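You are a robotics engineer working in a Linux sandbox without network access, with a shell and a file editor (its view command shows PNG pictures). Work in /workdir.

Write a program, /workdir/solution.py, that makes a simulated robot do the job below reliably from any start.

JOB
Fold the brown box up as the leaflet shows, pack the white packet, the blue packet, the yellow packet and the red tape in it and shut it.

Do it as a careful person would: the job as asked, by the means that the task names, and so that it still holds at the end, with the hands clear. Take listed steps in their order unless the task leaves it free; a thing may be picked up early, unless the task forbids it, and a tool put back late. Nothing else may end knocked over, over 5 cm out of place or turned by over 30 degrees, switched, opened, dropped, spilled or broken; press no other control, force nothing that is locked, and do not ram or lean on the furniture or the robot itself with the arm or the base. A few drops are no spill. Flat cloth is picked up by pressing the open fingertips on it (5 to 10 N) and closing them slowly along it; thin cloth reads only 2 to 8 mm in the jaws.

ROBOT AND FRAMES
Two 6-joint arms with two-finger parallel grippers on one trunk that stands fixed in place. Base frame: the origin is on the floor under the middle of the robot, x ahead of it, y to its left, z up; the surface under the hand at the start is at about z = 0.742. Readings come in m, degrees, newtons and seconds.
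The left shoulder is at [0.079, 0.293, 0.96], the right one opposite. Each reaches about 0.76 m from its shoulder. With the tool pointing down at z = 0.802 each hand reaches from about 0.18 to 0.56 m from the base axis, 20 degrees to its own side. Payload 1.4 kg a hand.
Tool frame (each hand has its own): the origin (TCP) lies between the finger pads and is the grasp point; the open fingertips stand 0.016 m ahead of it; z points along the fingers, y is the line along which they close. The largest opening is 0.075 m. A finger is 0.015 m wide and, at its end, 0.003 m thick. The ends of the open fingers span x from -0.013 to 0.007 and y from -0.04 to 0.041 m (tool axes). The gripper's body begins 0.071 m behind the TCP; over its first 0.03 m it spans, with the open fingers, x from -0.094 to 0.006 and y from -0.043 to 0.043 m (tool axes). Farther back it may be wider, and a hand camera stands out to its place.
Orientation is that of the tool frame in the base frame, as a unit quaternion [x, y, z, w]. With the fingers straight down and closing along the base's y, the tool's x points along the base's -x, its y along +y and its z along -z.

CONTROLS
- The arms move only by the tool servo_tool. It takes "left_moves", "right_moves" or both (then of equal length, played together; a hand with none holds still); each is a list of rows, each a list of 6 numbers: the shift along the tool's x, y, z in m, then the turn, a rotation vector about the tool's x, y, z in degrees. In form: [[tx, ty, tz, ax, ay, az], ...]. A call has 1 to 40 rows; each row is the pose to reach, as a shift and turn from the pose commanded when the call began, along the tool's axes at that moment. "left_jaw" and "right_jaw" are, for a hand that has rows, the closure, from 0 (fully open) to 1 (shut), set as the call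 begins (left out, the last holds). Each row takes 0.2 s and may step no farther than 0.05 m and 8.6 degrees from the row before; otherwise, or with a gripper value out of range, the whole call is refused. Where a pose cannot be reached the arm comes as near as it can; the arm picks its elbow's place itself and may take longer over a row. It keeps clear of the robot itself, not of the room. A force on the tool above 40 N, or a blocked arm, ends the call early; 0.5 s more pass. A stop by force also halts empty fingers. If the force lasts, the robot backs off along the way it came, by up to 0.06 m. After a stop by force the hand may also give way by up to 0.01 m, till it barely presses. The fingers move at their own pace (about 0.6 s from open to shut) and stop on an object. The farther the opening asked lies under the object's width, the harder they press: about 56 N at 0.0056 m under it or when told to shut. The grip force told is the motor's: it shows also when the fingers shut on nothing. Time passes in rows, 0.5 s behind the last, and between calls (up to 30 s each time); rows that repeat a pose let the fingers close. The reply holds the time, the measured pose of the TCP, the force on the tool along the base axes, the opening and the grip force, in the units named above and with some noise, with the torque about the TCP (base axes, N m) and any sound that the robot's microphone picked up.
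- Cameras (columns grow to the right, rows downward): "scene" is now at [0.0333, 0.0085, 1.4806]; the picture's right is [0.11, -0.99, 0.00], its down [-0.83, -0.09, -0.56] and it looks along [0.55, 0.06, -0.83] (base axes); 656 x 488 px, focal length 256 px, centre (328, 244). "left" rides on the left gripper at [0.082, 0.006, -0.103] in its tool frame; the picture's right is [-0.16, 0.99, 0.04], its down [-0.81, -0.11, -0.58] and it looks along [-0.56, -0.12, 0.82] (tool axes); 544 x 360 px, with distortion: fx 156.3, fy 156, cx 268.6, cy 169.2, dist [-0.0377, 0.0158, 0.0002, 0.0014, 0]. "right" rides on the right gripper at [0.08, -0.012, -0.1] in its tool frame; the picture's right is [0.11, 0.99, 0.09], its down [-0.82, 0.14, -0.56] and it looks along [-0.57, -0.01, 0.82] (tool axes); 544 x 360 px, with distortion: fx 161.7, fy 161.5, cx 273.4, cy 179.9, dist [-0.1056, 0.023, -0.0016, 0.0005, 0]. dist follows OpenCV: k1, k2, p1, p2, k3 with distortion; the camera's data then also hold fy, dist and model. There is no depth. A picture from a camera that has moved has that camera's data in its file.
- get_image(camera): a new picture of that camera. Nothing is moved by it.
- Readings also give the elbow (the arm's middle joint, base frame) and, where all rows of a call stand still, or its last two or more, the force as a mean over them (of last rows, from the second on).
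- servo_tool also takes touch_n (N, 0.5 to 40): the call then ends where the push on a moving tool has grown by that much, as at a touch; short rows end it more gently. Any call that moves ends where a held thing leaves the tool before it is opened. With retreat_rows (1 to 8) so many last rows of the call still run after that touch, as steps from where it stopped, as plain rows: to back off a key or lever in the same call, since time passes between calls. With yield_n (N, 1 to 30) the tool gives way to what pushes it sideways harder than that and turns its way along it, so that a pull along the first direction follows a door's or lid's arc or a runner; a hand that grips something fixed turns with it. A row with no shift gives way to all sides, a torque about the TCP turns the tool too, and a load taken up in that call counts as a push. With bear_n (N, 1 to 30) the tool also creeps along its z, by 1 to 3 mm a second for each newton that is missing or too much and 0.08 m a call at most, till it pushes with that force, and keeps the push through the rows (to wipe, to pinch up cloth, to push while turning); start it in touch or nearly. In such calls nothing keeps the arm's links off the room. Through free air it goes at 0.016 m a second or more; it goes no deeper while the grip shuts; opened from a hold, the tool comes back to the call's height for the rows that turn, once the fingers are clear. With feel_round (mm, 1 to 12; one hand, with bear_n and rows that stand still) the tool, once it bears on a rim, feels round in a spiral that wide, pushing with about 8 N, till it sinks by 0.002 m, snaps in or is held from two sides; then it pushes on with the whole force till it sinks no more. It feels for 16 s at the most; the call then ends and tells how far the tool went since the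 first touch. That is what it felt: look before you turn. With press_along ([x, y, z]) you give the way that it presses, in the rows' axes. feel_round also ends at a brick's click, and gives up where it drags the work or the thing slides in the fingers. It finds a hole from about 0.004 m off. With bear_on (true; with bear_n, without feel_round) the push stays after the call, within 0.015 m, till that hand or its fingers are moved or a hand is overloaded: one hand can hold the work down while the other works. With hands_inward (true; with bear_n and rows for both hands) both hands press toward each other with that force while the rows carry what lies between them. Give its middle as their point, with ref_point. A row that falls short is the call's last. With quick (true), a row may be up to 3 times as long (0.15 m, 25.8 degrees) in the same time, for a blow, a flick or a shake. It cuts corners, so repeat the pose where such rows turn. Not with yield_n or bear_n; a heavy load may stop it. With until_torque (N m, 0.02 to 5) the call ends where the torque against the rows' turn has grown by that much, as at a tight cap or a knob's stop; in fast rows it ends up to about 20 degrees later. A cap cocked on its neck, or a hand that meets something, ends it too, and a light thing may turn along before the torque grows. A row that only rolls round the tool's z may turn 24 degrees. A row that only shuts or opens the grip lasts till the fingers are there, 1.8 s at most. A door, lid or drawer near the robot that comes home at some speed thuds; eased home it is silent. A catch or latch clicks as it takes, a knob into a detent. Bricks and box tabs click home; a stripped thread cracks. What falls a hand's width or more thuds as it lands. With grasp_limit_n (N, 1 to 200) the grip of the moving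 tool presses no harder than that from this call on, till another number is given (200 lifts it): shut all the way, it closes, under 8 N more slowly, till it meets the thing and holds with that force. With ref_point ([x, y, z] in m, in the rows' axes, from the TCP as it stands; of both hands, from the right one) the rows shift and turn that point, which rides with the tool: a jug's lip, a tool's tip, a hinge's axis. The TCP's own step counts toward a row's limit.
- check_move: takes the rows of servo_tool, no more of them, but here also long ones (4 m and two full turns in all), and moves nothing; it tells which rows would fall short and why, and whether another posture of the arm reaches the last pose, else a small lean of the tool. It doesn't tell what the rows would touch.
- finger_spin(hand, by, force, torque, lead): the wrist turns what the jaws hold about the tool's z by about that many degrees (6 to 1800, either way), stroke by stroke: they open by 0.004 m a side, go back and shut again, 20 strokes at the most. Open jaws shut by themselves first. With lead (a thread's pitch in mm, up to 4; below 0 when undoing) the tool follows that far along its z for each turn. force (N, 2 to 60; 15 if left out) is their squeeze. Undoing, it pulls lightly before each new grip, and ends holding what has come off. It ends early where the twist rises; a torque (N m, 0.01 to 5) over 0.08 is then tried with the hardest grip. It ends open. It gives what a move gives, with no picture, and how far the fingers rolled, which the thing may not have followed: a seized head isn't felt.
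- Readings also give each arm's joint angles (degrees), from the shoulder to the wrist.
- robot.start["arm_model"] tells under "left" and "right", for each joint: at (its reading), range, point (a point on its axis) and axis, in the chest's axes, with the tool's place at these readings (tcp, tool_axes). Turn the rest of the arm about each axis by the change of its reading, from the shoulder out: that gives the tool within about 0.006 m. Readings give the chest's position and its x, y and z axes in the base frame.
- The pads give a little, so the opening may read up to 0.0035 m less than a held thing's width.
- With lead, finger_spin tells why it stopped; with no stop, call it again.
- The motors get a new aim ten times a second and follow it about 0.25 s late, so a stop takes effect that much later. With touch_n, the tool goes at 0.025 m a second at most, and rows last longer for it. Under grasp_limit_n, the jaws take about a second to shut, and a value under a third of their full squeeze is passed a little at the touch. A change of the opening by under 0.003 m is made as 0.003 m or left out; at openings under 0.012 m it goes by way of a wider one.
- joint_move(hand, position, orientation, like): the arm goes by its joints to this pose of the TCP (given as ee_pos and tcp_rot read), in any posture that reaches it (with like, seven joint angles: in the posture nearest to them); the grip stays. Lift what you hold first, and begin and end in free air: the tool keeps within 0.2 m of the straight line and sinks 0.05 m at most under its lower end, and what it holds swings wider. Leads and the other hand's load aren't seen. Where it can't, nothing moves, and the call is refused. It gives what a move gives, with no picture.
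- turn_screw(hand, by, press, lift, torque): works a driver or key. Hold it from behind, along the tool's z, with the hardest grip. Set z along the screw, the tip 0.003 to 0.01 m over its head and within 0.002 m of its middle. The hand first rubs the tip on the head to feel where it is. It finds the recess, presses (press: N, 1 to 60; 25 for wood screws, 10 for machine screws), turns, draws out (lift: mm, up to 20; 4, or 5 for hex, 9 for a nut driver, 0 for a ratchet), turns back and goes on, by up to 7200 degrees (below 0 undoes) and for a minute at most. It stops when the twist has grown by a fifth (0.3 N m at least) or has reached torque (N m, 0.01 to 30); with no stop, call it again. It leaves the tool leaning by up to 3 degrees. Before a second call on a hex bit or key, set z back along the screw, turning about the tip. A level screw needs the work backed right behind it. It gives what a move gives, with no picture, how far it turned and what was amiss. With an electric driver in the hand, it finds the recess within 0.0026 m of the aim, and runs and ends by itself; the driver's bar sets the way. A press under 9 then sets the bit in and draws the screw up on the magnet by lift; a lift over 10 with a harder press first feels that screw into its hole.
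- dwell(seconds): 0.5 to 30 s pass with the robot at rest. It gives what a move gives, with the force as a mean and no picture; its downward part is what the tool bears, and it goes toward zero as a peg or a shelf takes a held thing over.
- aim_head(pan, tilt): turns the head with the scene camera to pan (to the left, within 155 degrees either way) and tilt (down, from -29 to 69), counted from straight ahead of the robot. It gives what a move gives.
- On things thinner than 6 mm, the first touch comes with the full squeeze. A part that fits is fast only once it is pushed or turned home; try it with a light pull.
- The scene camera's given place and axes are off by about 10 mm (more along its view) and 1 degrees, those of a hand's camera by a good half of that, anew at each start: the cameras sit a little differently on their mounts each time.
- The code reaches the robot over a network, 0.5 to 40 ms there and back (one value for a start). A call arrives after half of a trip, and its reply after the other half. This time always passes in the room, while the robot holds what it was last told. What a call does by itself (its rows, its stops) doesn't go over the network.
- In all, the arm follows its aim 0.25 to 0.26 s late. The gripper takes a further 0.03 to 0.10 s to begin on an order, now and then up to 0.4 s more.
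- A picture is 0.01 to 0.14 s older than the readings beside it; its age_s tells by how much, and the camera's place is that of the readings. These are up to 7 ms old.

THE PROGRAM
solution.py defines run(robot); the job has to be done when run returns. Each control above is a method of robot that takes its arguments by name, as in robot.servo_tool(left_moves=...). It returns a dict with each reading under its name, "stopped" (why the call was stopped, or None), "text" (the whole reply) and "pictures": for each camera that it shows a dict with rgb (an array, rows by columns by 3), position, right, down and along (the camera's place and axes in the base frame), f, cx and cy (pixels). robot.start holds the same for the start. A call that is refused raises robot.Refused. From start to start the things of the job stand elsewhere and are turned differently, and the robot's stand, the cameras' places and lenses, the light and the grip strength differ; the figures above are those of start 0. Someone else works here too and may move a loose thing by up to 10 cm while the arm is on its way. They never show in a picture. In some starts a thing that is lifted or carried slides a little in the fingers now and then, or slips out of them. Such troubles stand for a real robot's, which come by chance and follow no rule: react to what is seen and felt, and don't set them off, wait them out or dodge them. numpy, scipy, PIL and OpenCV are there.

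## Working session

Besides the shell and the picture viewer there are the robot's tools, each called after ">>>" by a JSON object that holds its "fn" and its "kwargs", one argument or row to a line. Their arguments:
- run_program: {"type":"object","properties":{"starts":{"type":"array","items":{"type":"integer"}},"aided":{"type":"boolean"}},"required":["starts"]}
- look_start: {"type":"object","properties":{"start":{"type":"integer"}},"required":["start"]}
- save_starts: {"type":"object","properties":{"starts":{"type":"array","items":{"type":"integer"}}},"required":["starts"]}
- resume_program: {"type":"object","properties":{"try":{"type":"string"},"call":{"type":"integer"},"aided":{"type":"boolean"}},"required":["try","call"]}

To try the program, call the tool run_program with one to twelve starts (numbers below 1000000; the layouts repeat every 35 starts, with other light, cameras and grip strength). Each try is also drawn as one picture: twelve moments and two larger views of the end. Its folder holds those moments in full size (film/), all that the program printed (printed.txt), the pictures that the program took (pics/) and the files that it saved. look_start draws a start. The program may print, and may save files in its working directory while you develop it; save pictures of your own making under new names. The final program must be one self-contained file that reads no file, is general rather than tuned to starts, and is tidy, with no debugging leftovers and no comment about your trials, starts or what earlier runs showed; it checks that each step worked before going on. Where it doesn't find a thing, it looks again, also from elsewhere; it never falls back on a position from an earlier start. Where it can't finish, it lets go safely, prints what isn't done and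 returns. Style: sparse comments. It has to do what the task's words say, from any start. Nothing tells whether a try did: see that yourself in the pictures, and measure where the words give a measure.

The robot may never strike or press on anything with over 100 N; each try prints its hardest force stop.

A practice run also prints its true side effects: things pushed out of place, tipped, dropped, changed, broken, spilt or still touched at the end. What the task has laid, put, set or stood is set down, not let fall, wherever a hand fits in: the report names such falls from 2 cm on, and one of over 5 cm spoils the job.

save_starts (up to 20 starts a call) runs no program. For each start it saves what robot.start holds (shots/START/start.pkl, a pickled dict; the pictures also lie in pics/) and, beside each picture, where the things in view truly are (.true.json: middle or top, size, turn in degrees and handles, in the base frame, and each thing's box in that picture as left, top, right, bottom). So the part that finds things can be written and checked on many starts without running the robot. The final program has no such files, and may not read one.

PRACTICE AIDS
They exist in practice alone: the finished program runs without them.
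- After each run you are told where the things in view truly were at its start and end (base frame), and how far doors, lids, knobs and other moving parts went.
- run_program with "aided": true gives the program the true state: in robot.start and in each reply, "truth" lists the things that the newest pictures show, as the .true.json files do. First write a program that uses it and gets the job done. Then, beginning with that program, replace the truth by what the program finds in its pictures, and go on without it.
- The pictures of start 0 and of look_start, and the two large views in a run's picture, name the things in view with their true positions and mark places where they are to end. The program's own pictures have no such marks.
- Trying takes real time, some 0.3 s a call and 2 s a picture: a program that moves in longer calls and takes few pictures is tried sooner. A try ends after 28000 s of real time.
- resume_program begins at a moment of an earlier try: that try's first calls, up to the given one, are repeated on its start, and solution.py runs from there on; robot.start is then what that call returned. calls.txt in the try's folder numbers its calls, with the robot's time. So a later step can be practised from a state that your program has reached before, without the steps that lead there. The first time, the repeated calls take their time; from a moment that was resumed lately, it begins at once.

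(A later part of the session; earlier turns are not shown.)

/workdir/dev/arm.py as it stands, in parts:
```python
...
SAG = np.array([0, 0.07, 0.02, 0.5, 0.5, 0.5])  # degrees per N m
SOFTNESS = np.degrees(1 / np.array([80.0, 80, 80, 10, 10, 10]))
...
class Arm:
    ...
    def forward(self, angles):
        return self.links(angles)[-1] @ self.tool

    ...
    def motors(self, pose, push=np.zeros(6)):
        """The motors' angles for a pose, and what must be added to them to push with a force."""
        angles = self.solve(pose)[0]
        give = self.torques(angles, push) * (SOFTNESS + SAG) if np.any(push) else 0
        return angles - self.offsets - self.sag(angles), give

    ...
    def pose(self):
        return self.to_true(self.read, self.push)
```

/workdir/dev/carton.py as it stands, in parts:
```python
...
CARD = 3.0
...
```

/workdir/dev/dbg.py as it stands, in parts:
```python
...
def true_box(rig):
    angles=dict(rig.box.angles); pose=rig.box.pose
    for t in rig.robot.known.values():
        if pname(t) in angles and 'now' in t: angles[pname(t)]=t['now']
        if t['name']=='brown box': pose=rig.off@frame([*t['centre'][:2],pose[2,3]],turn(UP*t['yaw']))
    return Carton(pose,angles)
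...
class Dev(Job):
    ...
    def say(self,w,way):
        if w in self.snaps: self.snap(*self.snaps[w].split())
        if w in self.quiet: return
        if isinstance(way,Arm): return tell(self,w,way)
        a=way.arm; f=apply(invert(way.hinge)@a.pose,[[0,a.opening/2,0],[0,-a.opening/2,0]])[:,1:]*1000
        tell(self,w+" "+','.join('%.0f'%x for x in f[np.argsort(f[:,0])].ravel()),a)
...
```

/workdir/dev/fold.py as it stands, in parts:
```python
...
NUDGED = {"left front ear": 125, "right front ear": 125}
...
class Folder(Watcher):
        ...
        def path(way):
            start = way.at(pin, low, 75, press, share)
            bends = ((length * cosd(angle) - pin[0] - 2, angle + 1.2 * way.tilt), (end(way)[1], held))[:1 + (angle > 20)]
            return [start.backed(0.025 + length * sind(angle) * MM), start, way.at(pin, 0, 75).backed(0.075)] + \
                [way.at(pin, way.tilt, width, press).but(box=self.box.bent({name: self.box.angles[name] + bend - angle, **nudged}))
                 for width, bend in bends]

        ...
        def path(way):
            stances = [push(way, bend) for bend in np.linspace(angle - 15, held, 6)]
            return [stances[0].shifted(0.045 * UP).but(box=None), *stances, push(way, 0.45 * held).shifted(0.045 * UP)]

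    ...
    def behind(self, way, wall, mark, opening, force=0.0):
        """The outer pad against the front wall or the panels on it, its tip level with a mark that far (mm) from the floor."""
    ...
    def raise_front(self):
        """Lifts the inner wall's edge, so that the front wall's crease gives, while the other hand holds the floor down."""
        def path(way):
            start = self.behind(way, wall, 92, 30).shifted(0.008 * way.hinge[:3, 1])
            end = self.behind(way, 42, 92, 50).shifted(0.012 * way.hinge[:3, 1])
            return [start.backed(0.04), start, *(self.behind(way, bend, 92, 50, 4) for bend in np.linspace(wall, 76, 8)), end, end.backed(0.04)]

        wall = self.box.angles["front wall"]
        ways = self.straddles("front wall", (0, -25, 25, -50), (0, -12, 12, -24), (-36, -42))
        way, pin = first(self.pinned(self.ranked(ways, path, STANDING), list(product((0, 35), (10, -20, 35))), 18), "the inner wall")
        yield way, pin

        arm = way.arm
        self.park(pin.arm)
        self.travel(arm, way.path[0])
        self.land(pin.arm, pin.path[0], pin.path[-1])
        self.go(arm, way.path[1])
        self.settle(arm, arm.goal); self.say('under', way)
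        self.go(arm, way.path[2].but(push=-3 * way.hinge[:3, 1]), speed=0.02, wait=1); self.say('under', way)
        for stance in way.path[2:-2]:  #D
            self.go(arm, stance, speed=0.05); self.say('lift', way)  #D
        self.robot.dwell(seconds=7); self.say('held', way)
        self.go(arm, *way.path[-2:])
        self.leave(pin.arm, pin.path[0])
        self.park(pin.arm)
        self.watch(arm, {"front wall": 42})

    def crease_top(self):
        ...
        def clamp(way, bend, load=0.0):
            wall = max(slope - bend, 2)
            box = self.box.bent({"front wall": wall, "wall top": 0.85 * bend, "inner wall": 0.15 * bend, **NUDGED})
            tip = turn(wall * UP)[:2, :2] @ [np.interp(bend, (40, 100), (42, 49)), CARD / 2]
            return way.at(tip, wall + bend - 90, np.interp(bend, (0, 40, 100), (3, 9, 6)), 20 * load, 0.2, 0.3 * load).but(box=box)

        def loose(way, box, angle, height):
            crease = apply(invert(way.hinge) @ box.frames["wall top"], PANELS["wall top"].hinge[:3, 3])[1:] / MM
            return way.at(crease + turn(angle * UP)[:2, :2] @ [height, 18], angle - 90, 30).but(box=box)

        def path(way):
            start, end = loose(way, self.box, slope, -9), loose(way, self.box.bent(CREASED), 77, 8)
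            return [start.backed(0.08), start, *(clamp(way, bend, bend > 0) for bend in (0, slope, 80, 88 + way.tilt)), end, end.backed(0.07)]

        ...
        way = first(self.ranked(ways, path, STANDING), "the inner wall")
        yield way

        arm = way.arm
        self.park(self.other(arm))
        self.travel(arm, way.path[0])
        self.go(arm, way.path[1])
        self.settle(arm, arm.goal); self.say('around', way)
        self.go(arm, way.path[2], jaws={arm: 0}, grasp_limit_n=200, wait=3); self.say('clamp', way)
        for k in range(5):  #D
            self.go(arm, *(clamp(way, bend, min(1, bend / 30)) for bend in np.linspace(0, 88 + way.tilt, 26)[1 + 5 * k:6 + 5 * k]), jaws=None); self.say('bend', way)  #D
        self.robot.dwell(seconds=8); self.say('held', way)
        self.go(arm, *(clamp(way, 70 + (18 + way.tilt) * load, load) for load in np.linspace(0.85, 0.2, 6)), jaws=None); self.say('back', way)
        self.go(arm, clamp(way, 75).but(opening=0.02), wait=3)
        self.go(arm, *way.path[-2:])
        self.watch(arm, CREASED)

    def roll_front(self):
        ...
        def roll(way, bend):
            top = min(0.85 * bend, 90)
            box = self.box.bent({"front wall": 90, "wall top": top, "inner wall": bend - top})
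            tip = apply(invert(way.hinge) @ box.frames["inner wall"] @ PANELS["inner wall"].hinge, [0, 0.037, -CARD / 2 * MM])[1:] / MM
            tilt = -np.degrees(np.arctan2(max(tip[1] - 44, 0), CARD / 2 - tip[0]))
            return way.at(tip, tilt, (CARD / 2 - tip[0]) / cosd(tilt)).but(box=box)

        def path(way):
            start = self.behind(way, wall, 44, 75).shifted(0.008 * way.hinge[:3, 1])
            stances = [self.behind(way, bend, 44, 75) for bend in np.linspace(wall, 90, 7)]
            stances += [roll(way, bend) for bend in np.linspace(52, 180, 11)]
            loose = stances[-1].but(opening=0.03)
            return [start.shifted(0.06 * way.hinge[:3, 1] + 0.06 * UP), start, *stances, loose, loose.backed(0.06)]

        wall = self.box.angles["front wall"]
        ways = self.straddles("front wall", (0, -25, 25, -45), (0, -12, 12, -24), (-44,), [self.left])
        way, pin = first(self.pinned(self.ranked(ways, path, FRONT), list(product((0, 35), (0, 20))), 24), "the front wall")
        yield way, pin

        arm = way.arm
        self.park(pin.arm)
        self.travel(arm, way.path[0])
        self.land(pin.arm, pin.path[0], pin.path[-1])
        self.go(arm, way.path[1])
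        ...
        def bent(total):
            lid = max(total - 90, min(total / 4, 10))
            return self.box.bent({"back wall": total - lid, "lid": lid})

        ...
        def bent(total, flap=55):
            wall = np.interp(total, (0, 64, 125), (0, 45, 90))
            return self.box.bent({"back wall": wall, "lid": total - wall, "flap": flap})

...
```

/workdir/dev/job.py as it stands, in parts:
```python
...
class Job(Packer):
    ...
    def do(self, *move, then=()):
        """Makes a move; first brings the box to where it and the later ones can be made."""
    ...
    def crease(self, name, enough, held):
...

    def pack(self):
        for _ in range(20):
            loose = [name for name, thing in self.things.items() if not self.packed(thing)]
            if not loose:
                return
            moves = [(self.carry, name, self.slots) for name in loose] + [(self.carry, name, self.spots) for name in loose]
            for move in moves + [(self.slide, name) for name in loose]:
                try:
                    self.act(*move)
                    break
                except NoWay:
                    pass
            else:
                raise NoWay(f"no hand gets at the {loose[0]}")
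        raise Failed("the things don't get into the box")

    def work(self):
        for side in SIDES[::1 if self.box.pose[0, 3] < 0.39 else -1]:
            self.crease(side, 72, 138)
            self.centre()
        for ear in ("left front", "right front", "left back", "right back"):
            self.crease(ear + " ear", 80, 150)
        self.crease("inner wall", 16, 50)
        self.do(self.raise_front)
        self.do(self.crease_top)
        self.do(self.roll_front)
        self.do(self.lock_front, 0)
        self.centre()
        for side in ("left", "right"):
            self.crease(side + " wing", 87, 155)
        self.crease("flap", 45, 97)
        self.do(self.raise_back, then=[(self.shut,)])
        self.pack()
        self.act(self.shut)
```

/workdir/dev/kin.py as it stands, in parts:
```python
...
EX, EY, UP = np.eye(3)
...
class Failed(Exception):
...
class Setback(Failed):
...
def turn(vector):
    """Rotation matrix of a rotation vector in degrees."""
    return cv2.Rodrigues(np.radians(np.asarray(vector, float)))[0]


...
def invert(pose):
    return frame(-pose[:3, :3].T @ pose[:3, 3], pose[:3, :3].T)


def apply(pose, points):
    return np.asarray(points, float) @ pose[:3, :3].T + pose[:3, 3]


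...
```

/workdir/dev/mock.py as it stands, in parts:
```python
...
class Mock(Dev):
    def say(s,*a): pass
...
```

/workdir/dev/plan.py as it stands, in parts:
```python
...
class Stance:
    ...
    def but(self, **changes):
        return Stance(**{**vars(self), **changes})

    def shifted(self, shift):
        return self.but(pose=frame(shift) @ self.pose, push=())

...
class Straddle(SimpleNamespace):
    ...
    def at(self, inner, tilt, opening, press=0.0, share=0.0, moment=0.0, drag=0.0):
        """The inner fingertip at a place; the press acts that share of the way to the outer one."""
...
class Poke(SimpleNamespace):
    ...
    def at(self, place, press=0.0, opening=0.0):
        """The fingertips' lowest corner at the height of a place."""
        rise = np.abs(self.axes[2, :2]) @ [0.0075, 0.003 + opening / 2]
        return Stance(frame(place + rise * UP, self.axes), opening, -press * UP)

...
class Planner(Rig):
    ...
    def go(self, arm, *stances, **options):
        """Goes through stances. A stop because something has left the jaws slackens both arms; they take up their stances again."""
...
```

```bash
cd /workdir/dev
python3 - <<'E'
import re
s=open('fold.py').read()
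s=s.replace('''            wall = max(slope - bend, 2)
            box = self.box.bent({"front wall": wall, "wall top": 0.85 * bend, "inner wall": 0.15 * bend, **NUDGED})
            tip = turn(wall * UP)[:2, :2] @ [np.interp(bend, (40, 100), (42, 49)), CARD / 2]
            return way.at(tip, wall + bend - 90, np.interp(bend, (0, 40, 100), (3, 9, 6)), 20 * load, 0.2, 0.3 * load).but(box=box)
''','''            wall, bend = max(30 - bend, 2), max(bend, 0)
            box = self.box.bent({"front wall": wall, "wall top": 0.85 * bend, "inner wall": 0.15 * bend, **NUDGED})
            tip = turn(wall * UP)[:2, :2] @ [np.interp(bend, (40, 100), (46, 49)), CARD / 2]
            press = np.interp(bend, (50, 80), (25, 20)) * load
            return way.at(tip, wall + bend - 90, np.interp(bend, (0, 40, 100), (3, 6, 3)), press, 0.2, 0.4 * load).but(box=box)
''')
s=s.replace("start, end = loose(way, self.box, slope, -9), loose","start, end = loose(way, self.box, slope, -5), loose")
s=s.replace("for bend in (0, slope, 80, 88 + way.tilt)), end","for bend in (30 - slope, 0, 30, 80, 88 + way.tilt)), end")
s=s.replace('''        self.go(arm, way.path[2], jaws={arm: 0}, grasp_limit_n=200, wait=3); self.say('clamp', way)
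        for k in range(5):  #D
            self.go(arm, *(clamp(way, bend, min(1, bend / 30)) for bend in np.linspace(0, 88 + way.tilt, 26)[1 + 5 * k:6 + 5 * k]), jaws=None); self.say('bend', way)  #D
''','''        self.go(arm, way.path[2], jaws={arm: 0}, grasp_limit_n=200, wait=3); self.say('clamp', way)
        self.go(arm, *(clamp(way, bend, np.clip(bend / 20, 0, 1)) for bend in np.linspace(30 - slope, 30, 12)), jaws=None, wait=6); self.say('flat', way)
        if (arm.pose - arm.goal)[2, 3] > 0.01:
            raise Setback("the front wall doesn't go down")
        self.go(arm, *(clamp(way, bend, 1) for bend in np.linspace(34, 88 + way.tilt, 18)), jaws=None); self.say('bend', way)
''')
s=s.replace('''np.arctan2(max(tip[1] - 44, 0), CARD / 2 - tip[0]))''','''np.arctan2(max(tip[1] - 40, 0), CARD / 2 - tip[0]))''')
s=s.replace('''            start = self.behind(way, wall, 44, 75).shifted(0.008 * way.hinge[:3, 1])
            stances = [self.behind(way, bend, 44, 75) for bend in np.linspace(wall, 90, 7)]
            stances += [roll(way, bend) for bend in np.linspace(52, 180, 11)]
''','''            start = self.behind(way, wall, 40, 75).shifted(0.008 * way.hinge[:3, 1])
            stances = [self.behind(way, bend, 40, 75) for bend in np.linspace(wall, 88, 7)]
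            stances += [self.behind(way, 88, 40, opening) for opening in (70, 65, 60)]
            stances += [roll(way, bend) for bend in (52, 66, 80, 94, *np.linspace(106, 180, 9))]
''')
s=s.replace('''(0, -12, 12, -24), (-44,), [self.left])''','''(0, -12, 12, -24), (-46,), [self.left])''')
s=s.replace('''        for stance in way.path[2:-2]:  #D
            self.go(arm, stance, speed=0.05); self.say('lift', way)  #D
''','''        self.go(arm, *way.path[2:-2], speed=0.04)
''')
open('fold.py','w').write(s)
s=open('job.py').read()
s=s.replace('''        self.crease("inner wall", 16, 50)
        self.do(self.raise_front)
        self.do(self.crease_top)
        self.do(self.roll_front)
        self.do(self.lock_front, 0)
''','''        self.front()
''')
s=s.replace('''    def pack(self):''','''    def front(self):
        presses = [0, -45, 45]
        for _ in range(14):
            wall, bend = self.box.angles["front wall"], self.box.angles["wall top"] + self.box.angles["inner wall"]
            if bend > 160:
                if self.clicks >= 2 or not presses:
                    return
                self.do(self.lock_front, presses.pop(0))
            elif bend > 48:
                self.do(self.roll_front)
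            elif wall > 26:
                self.do(self.crease_top)
            elif 2 * wall + bend > 15:
                self.do(self.raise_front)
            else:
                self.crease("inner wall", 14, 50)
        raise Failed("the front wall doesn't lock")

    def pack(self):''')
open('job.py','w').write(s)
s=open('dbg.py').read()
s=s.replace("f=apply(invert(way.hinge)@a.pose,","f=apply(invert(true_box(self).pose@invert(self.box.pose)@way.hinge if self.robot.truth else way.hinge)@a.pose,")
open('dbg.py','w').write(s)
E
cat x2.py t3.py mock.py carton.py pack.py; OMP_NUM_THREADS=1 python3 t3.py 3 4 18 24 8 13 2>&1 | tail -40
```

```text
from aided import *
def run(robot):
    rig=Aided(Spy(robot)); rig.begin(); rig.stop='lock_front'; rig.quiet=('tilt','press','close','start','squeeze','stand','pinched','dragged')
    guarded(rig,rig.work)
from mock import *
os.makedirs('/tmp/t3',exist_ok=True); os.chdir('/tmp/t3')
for n in map(int,sys.argv[1:]):
    open('log.txt','w'); m=setup(n); m.stop=None
    m.box=m.box.bent({'wall top':4,'inner wall':16}); r='ok'
    try:
        for mv in ((m.raise_front,),(m.crease_top,),(m.roll_front,),(m.lock_front,0)): m.act(*mv)
    except Failed as e: r=f'{e} {WHYS}'; WHYS.clear()
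    print(n,open('log.txt').read().replace('\n',' |'),r)
from dbg import *
import sys, kin, traceback
class Fake:
    calls=0; Refused=KeyError
    def __init__(s,st): s.start=st
    def dwell(s,**k): pass
class Mock(Dev):
    def say(s,*a): pass
    def send(s,rows,jaws=None,**o):
        for a,r in rows.items():
            a.aim=r[-1]; a.read=a.forward(a.motors(a.goal)[0])
            if jaws and a in jaws: a.opening=jaws[a] or (o.get('grasp_limit_n')==10)*s.width
        return dict(stopped=None)
    def planned(s,m,a,w):
        Dev.planned(s,m,a,w)
        if m.__name__==s.stop: raise Failed('stop')
        if m.__name__=='carry': s.width=w[1].width
    def jump(s,a,p): a.goal=a.aim=p; a.read=a.forward(a.motors(p)[0])
    def watch(s,arm,angles):
        s.box=s.box.bent(angles)
        for n in angles:
            if 'ear' in n: s.box=s.box.bent({PANELS[n].parent:69})
    def watch_thing(s,arm,name): pass
    def insist(s,arm,st,most,**o): s.go(arm,st)
def setup(n):
    L=pickle.load(open('/workdir/dev/layouts.pkl','rb'))[n]
    m=Mock(Fake(pickle.load(open(f'/workdir/shots/{n}/start.pkl','rb')))); m.width=0
    m.box=Carton(L['b']@frame([0,0,.0015])); m.furnish(L['t'],L['t']@frame([.355,0,0]))
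    m.things={k:Thing(k,frame([*t['centre'][:2],L['z']],turn(UP*t['yaw']))) for k,t in L['T'].items() if k in SIZES}
    for a in m.arms: m.jump(a,m.parked(a))
    return m
if __name__=='__main__':
  for n in map(int,sys.argv[1:]):
    os.makedirs(f'/tmp/mock/{n}',exist_ok=True); os.chdir(f'/tmp/mock/{n}'); open('log.txt','w'); t0=time.time()
    m=setup(n); res='ok'; m.stop=os.environ.get('STOP')
    try: m.work()
    except Failed as e: res=f'FAILED {e} {WHYS}'
    T=open('log.txt').read()
    print(n,'%.0fs'%(time.time()-t0),'drags',T.count('0 drag'),'carries',T.count('0 carry'),'slides',T.count('0 slide'),'lacks',T.count('lacks'),res,flush=True)
from body import *

# ---------------------------------------------------------------- the box

CARD = 3.0


def mirrored(half):
    return np.vstack([half, (np.array(half) * [-1, 1])[::-1]])


def rim(polygon, step=5):
    """Points (mm) along a counter-clockwise polygon, with the directions of its edges."""
    points, ways = [], []
    for a, b in zip(polygon, np.roll(polygon, -1, 0)):
        count = int(np.linalg.norm(b - a) / step)
        for k in range(count if count > 1 else 0):
            points.append([*(a + (b - a) * (k + 0.5) / count), 0])
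            ways.append([*unit(b - a), 0])
    return np.array(points), np.array(ways)


class Panel:
    """A part of the blank, in mm as it lies flat. Its hinge's frame has x along the crease and y out into the panel."""

    def __init__(self, parent, crease, out, outline):
        self.parent, self.outline = parent, np.array(outline, float)
        self.hinge = frame(np.r_[crease, 0] * MM, np.stack([np.cross(out, UP), out, UP], 1))
        self.length = np.max((self.outline - crease) @ out[:2])
        edges = np.roll(self.outline, -1, 0) - self.outline
        normals = unit(edges[:, ::-1] * [1, -1])
        self.lines = np.c_[normals, -(normals * self.outline).sum(1)]
        grid = corners(*(np.arange(a, b, 12) for a, b in zip(self.outline.min(0), self.outline.max(0))), [0])
        self.points = np.vstack([rim(self.outline, 8)[0], np.c_[self.outline, 0 * edges[:, 0]],
                                 grid[self.outside(grid) < -5]]) * MM

    @lru_cache(4096)
    def turned(self, angle):
        return about(self.hinge[:3, 3], self.hinge[:3, 0], angle)

    def outside(self, points):
        return (points[..., :2] @ self.lines[:, :2].T + self.lines[:, 2]).max(-1)


def cut_blank():
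    panels = {
        "floor": Panel(None, (0, 0), EY, mirrored([[91.5, -96.6], [91.5, 96.6]])),
        "front wall": Panel("floor", (0, -96.6), -EY, mirrored([[93, -147.7], [93, -96.6]])),
        "wall top": Panel("front wall", (0, -147.7), -EY, mirrored([[88.7, -154.3], [88.7, -147.7]])),
        "inner wall": Panel("wall top", (0, -154.3), -EY, mirrored([[86.3, -205], [88.7, -154.3]])),
        "back wall": Panel("floor", (0, 96.6), EY, mirrored([[92, 96.6], [92, 147.6]])),
        "lid": Panel("back wall", (0, 147.6), EY, mirrored([[87.5, 147.6], [87.5, 330]])),
        "flap": Panel("lid", (0, 330), EY, mirrored([[83.5, 330], [71, 373]]))}
    for side, sign in (("right ", 1), ("left ", -1)):
        for name, parent, crease, out, outline in (
                ("side", "floor", (91.5, 0), EX, [[91.5, -93], [142.5, -93], [142.5, 93], [91.5, 93]]),
                ("front ear", side + "side", (118, -93), -EY, [[94.5, -154.5], [130, -154.5], [141, -133], [141, -93], [94.5, -93]]),
                ("back ear", side + "side", (118, 93), EY, [[94.5, 93], [141, 93], [141, 131], [130, 151], [94.5, 151]]),
                ("wing", "lid", (87.5, 253), EX, [[87.5, 152], [100, 157], [112, 168], [122, 182], [131, 200], [131, 307], [87.5, 323]])):
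            flip = np.array([sign, 1])
            panels[side + name] = Panel(parent, crease * flip, out * [sign, 1, 1], (outline * flip)[::sign])
    return panels


PANELS = cut_blank()


class Carton:
    """The box: the pose of its floor and the angles of its creases."""

    def __init__(self, pose, angles=None):
        self.pose, self.angles, self.frames = pose, {**dict.fromkeys(PANELS, 0.0), **(angles or {})}, {None: pose}
        for name, panel in PANELS.items():
            self.frames[name] = self.frames[panel.parent] @ panel.turned(self.angles[name])

    def bent(self, angles):
        return Carton(self.pose, {**self.angles, **angles})

    def moved(self, motion):
        return Carton(motion @ self.pose, self.angles)

    def crease(self, name):
        """A panel's hinge, length and angle. The wall's top counts to both the walls that it joins."""
        panel = PANELS["wall top" if name == "inner wall" else name]
        hinge = self.frames[panel.parent] @ panel.hinge
        last, reach = ("wall top", 8) if name == "front wall" else (name, PANELS[name].length)
        edge = apply(invert(hinge) @ self.frames[last] @ PANELS[last].hinge, reach * MM * EY) / MM
        return hinge, np.hypot(*edge[1:]), np.degrees(np.arctan2(-edge[1], edge[2])) + 90

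    def cloud(self, names=PANELS):
        return np.vstack([np.zeros((0, 3))] + [apply(self.frames[name], PANELS[name].points) for name in names])


def family(name):
    """A panel with those that hang on it."""
    return {name}.union(*(family(child) for child, panel in PANELS.items() if panel.parent == name))


# ---------------------------------------------------------------- the things to pack

SIZES = {"white packet": (58, 46, 22), "blue packet": (58, 42, 21), "yellow packet": (55, 36, 20), "red tape": (54, 54, 19)}


class Thing:
    """A packet or the tape. Its pose is that of the middle of its underside."""

    def __init__(self, name, pose, size=None):
        self.name, self.pose, self.size = name, pose, np.array(SIZES[name] if size is None else size, float)
        self.round = self.size[0] == self.size[1]
        spokes = np.arange(0, 360, 30) if self.round else np.arange(45, 360, 90)
        self.outline = np.c_[cosd(spokes), sind(spokes)] * self.size[:2] / (2 if self.round else np.sqrt(2))
        edge = np.vstack([rim(self.outline)[0], np.c_[self.outline, 0 * spokes]])
        self.cloud = apply(pose, np.vstack([edge * share + self.size[2] * level * UP for share, level in ((1, 0.4), (1, 1), (0.5, 1))]) * MM)

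    def moved(self, motion):
        return Thing(self.name, motion @ self.pose, self.size)
from fold import *

# ---------------------------------------------------------------- moving things

HANDY = np.array([0.42, -0.02])  # where both arms get at the box best
INSIDE = np.array([[-70, -68], [70, 76]])  # mm of the floor that the wings and the flap leave free


class Packer(Folder):
    def free(self, thing, more=np.zeros((0, 3))):
        """The room around a thing on the table."""
        others = np.vstack([self.clutter({thing.name}), self.box.cloud(), self.leaflet, more])
        return min(cdist(thing.cloud[::3, :2], others[:, :2]).min(), self.on_table(thing.cloud))

    def packed(self, thing):
        local = apply(invert(self.box.pose), thing.cloud)[:, :2] / MM
        return np.all(local > INSIDE[0] - 9) and np.all(local < INSIDE[1] + 9)

    def slots(self, thing):
        """Places for a thing in the free quarters of the box, with their costs."""
        others, places = self.clutter({thing.name}), []
        for corner, spin in product(corners(*INSIDE.T, [0])[:, :2], range(0, 360, 30 if thing.round else 90)):
            half = np.sign(corner) * np.roll(thing.size[:2], spin // 90) / 2
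            inner, outer = INSIDE.mean(0) + half + 3 * np.sign(corner), corner - half
            for shares in product((0.6, 0), repeat=2):
                pose = self.box.pose @ frame(np.r_[inner + shares * (outer - inner), CARD / 2] * MM, turn(spin * UP))
                if cdist(thing.moved(pose @ invert(thing.pose)).cloud, others).min() > 0.005:
                    places.append((-0.3 * sum(shares), pose))
        return places

    def spots(self, thing, swept=np.zeros((0, 3))):
        """Free places for a thing on the table, with their costs."""
        arm = min(self.arms, key=lambda arm: np.linalg.norm(arm.points[0] - self.box.pose[:3, 3]) - 0.06 * (arm is self.left))
        disc, places = Thing(thing.name, np.eye(4), (72, 72, 20)), []
        for place in corners(np.arange(0.05, 0.5, 0.025), np.arange(0.36, -0.37, -0.025), [0]):
            pose = self.table @ frame(place)
            if self.free(disc.moved(pose), swept) > 0.01:
                cost = max(np.linalg.norm((pose[:3, 3] - arm.points[0])[:2]), 0.42) - place[1] / 2
                places.append((10 * cost, pose))
        places = sorted(places, key=lambda entry: entry[0])[:16]
        return [(cost, pose @ frame(axes=turn(spin * UP))) for cost, pose in places for spin in range(0, 360, 30)]

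    def carries(self, thing, places):
        """Ways to take a thing by two of its sides and set it down at one of the places."""
        def take(grip):
            stance = grip.at(thing.pose[:3, 3] + 0.004 * UP, opening=min(grip.width + grip.play, 0.075))
            stance = stance.shifted(grip.axes[:, 2] * [1, 1, 0] * grip.ahead)
            return [stance.shifted(0.045 * UP), stance, stance.but(opening=grip.width).shifted(lift)]

        def put(way):
            end = grip.path[1].but(pose=way.motion @ grip.path[1].pose, opening=grip.width + 0.007)
            over = [grip.path[2].but(pose=blend(grip.path[2].pose, end.shifted(lift).pose, share)) for share in (0, 0.25, 0.5, 0.75, 1)]
            return [*over, end.shifted(lift / 2), end]

        lift, grips = (self.box.pose[2, 3] + 0.068 - thing.pose[2, 3]) * UP, []
        for arm, spin, lean, play in product(self.arms, range(0, 360, 30 if thing.round else 90), (0, 14, 24, 34, 44), (0.024, 0.011)):
            width = thing.size[1 - spin // 90 % 2] * MM
            grips.append(Poke(arm=arm, axes=thing.pose[:3, :3] @ turn(spin * UP) @ turn(-lean * EY) @ DOWN, width=width, play=play,
                              dbg=(spin, lean),  #D
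                              ahead=0.005 if lean < 40 else -0.012, cost=lean / 60 + 10 * width - 50 * play))
        for grip in islice(self.ranked(grips, take, {thing.name, "floor"}), 14):
            ways = [Poke(arm=grip.arm, grip=grip, motion=pose @ invert(thing.pose), cost=cost) for cost, pose in places]
            yield from islice(self.ranked(ways, put, {thing.name, "floor"}), 3)

    def carry(self, name, places):
        """Takes a thing to one of the places that a function gives for it."""
        way = first(self.carries(self.things[name], places(self.things[name])), "the " + name)
        yield way, way.grip

        arm = way.arm
        self.park(self.other(arm))
        self.travel(arm, way.grip.path[0])
        before = self.things[name].pose
        self.watch_thing(arm, name)
        motion = self.things[name].pose @ invert(before)
        if np.any(np.greater(gap(before, self.things[name].pose), (0.007, 10))):
            return
        above, start, raised = (stance.but(pose=motion @ stance.pose) for stance in way.grip.path)
        self.go(arm, above, start.shifted(0.024 * UP))
        self.settle(arm, arm.goal)
        self.go(arm, start.but(pose=frame(-0.024 * UP) @ arm.goal), speed=0.04, wait=1); self.say('down', arm)
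        if arm.pose[2, 3] > start.pose[2, 3] + 0.008:
            raise Setback(f"the fingers came down on the {name}")
        self.go(arm, start, jaws={arm: 0}, grasp_limit_n=10, wait=6); self.say('grip', arm)
        for leg in ([raised], way.path[1:-2], [way.path[-1].shifted(-0.002 * UP)]):
            if abs(arm.opening - way.grip.width) > 0.006:
                raise Setback(f"the {name} is not in the fingers")
            self.go(arm, *leg, jaws=None, speed=0.06, wait=1); self.say('leg', arm)
        self.go(arm, way.path[-1], grasp_limit_n=200, wait=2)
        self.go(arm, way.path[-3].but(opening=way.path[-1].opening), speed=0.06)
        self.things[name] = self.things[name].moved(way.motion @ invert(motion))
        self.watch_thing(arm, name)

    def slide(self, name):
        """Draws a thing that is too far off to be gripped nearer with a fingertip."""
        def path(way):
            stance = way.at(way.place, 0 if thing.round else 4)
            end = stance.but(pose=frame(way.shift) @ stance.pose, push=stance.push[:3] - 0.5 * stance.push[2] * unit(way.shift))
            return [stance.shifted(0.03 * UP), stance, end, end.shifted(0.03 * UP)]

        thing, ways = self.things[name], []
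        for arm, swerve, length in product(self.arms, (0, -25, 25, -50, 50), (0.09, 0.05)):
            shift = turn(swerve * UP) @ unit((arm.points[0] - thing.pose[:3, 3]) * [1, 1, 0]) * length
            if min(self.free(thing.moved(frame(shift * share))) for share in (0.25, 0.5, 0.75, 1)) > min(self.free(thing) - 0.002, 0.008):
                place = thing.pose[:3, 3] + (thing.size[2] - 8 * thing.round) * MM * UP + 0.004 * unit(shift)
                for way in self.pokes(place, (35, 45, 55, 62, 68), (0, -90, 90), arms=[arm]):
                    way.shift, way.cost = shift, way.cost + abs(swerve) / 60 - 10 * length
                    ways.append(way)
        way = first(self.ranked(ways, path, {name}), "the " + name)
        yield way

        self.park(self.other(way.arm))
        self.land(way.arm, *way.path[:2]); self.say('on', way.arm)
        self.go(way.arm, way.path[2], speed=0.03); self.say('slid', way.arm)
        self.leave(way.arm, way.path[3])
        self.things[name] = thing.moved(frame(way.shift))
        self.watch_thing(way.arm, name)

    def awkwardness(self, pose):
        return np.linalg.norm(pose[:2, 3] - HANDY) + 0.002 * gap(pose, frame(axes=turn(180 * UP)))[1]

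    def courses(self):
        """Courses on which the box could slide elsewhere, handiest end first, each with what it sweeps and the things in its way."""
        start, found = self.box.pose, []
        shape = apply(invert(start), self.box.cloud()[::3])
        middles = np.array([thing.pose[:2, 3] for thing in self.things.values()])
        wanted = np.minimum(cdist(middles, apply(start, shape)[:, :2]).min(1) - 0.003, 0.06)
        front = apply(invert(self.table), self.leaflet)[:, 0].min()
        for x, y, yaw in product(np.arange(0.1, 0.25, 0.02), np.arange(-0.04, 0.29, 0.03), range(-24, 33, 8)):
            end = self.table @ frame([x, y, CARD / 2 * MM], turn((180 + yaw) * UP))
            local = apply(invert(self.table) @ end, shape)
            if local[:, 0].max() > front - 0.012 or local[:, 1].max() > TABLE[2, 1] * MM:
                continue
            course = [blend(start, end, share) for share in np.linspace(0, 1, 4)]
            swept = np.vstack([apply(pose, shape) for pose in course])
            blocking = [name for name, near in zip(self.things, cdist(middles, swept[:, :2]).min(1) < wanted) if near]
            found.append((self.awkwardness(end) + gap(start, end)[0] / 4 + 0.08 * len(blocking), course, swept, blocking))
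        return [entry[1:] for entry in sorted(found, key=lambda entry: entry[0])]

    def drag(self, course):
        """Slides the box by one of its raised sides."""
        def path(way):
            grip = way.around(self.box.bent({way.name: way.tilt}), way.name, 30)
            moved = [grip.but(pose=pose @ invert(course[0]) @ grip.pose, box=Carton(pose, grip.box.angles)) for pose in course]
            start, end = grip.but(opening=0.04), moved[-1].but(opening=0.04)
            return [start.backed(0.05), start, *moved, end, end.backed(0.05)]

        ways = [Straddle(**vars(way), name=name) for name in SIDES if self.box.angles[name] > 45
                for way in self.straddles(name, (0, -40, 40), (0, -15, 15, -30, 30), np.minimum(self.box.angles[name] + np.array([15, 5]), 90))]
        way = first(self.ranked(ways, path, SIDES), "the box's sides")
        yield way

        self.park(self.other(way.arm))
        self.travel(way.arm, way.path[0])
        self.go(way.arm, way.path[1])
        self.go(way.arm, way.path[2], wait=3); self.say('pinched', way.arm)
        self.go(way.arm, *way.path[3:-2], speed=0.05); self.say('dragged', way.arm)
        self.box = Carton(course[-1], self.box.angles)
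        self.go(way.arm, way.path[-2], wait=2)
        self.go(way.arm, way.path[-1])
        self.watch(way.arm, {})
3 0 raise_front l(0,0,0,-36)1.0 r(15,0,0)1.0 | no hand gets at the inner wall {'reach': 179, 'things4': 14, 'table4': 1, 'touched1': 2}
4 0 raise_front l(25,0,0,-36)0.3 r(15,-45,0)1.0 | no hand gets at the inner wall {'reach': 174, 'things4': 12, 'things3': 8, 'touched1': 2}
18 0 raise_front l(-25,0,0,-36)1.0 r(15,-45,0)1.0 |0 crease_top l(-42,0,0,14)0.1 |  SETBACK the front wall doesn't go down |0 roll_front l(0,0,-12,-46)1.0 r(15,-45,20)1.0 |0 lock_front 0 l(-5,15,90)1.0 | ok
24 0 raise_front l(0,0,0,-36)1.0 r(15,-45,0)1.0 | no hand gets at the inner wall {'reach': 173, 'things4': 19, 'table4': 2, 'touched1': 2}
8 0 raise_front l(0,0,0,-36)1.0 r(15,-45,0)1.0 |0 crease_top l(-26,0,-10,14)0.1 |  SETBACK the front wall doesn't go down |0 roll_front l(-25,0,-12,-46)1.0 r(15,-45,20)1.0 |0 lock_front 0 l(-5,15,90)1.0 | ok
13 0 raise_front l(-50,0,0,-36)1.0 r(15,-45,0)1.0 | no hand gets at the inner wall {'reach': 176, 'things4': 18, 'touched1': 2}
```

```bash
cd /workdir/dev && python3 - <<'E'
s=open('fold.py').read()
s=s.replace("wall, bend = max(30 - bend, 2), max(bend, 0)","wall, bend = np.interp(bend, (-50, 0, 42), (86, 36, 2)), max(bend, 0)")
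s=s.replace("(30 - slope, 0, 30, 80, 88 + way.tilt)","(36 - slope, 0, 42, 80, 88 + way.tilt)")
s=s.replace("np.clip(bend / 20, 0, 1)) for bend in np.linspace(30 - slope, 30, 12))","np.clip(bend / 14, 0, 1)) for bend in np.linspace(36 - slope, 42, 16))")
open('fold.py','w').write(s)
s=open('mock.py').read()
s=s.replace("a.aim=r[-1]; a.read=a.forward(a.motors(a.goal)[0])","a.aim=r[-1]; q,g=a.motors(a.goal,a.push); a.read=a.forward(q+g*SAG/(SAG+SOFTNESS))")
open('mock.py','w').write(s)
E
OMP_NUM_THREADS=1 python3 t3.py 3 4 18 24 8 13 2>&1 | tail -40
```

```text
3 0 raise_front l(0,0,0,-36)1.0 r(15,0,0)1.0 |0 crease_top l(-12,0,-10,14)1.0 |0 roll_front l(-25,0,-12,-46)1.0 r(15,-45,20)1.0 |0 lock_front 0 r(-5,0,-90)1.0 | ok
4 0 raise_front l(25,0,0,-36)0.3 r(15,-45,0)1.0 |0 crease_top l(-26,0,0,14)0.3 |0 roll_front l(0,0,-12,-46)0.7 r(15,-45,20)1.0 |0 lock_front 0 r(-5,0,-90)1.0 | ok
18 0 raise_front l(-25,0,0,-36)1.0 r(15,-45,0)1.0 |0 crease_top l(-42,0,0,14)1.0 |0 roll_front l(0,0,-12,-46)1.0 r(15,-45,20)1.0 |0 lock_front 0 l(-5,15,90)1.0 | ok
24 0 raise_front l(0,0,0,-36)1.0 r(15,-45,0)1.0 |0 crease_top l(-12,0,0,14)1.0 |0 roll_front l(-25,0,0,-46)1.0 r(15,-45,20)1.0 |0 lock_front 0 r(-5,0,-90)1.0 | ok
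8 0 raise_front l(0,0,0,-36)1.0 r(15,-45,0)1.0 |0 crease_top l(-12,0,-10,14)1.0 |0 roll_front l(-25,0,-12,-46)1.0 r(15,-45,20)1.0 |0 lock_front 0 l(-5,15,90)1.0 | ok
13 0 raise_front l(-50,0,0,-36)1.0 r(15,-45,0)1.0 |0 crease_top l(-42,0,0,14)1.0 |0 roll_front l(0,0,-12,-46)1.0 r(30,-90,0)1.0 |0 lock_front 0 l(-5,0,-90)1.0 | ok
```

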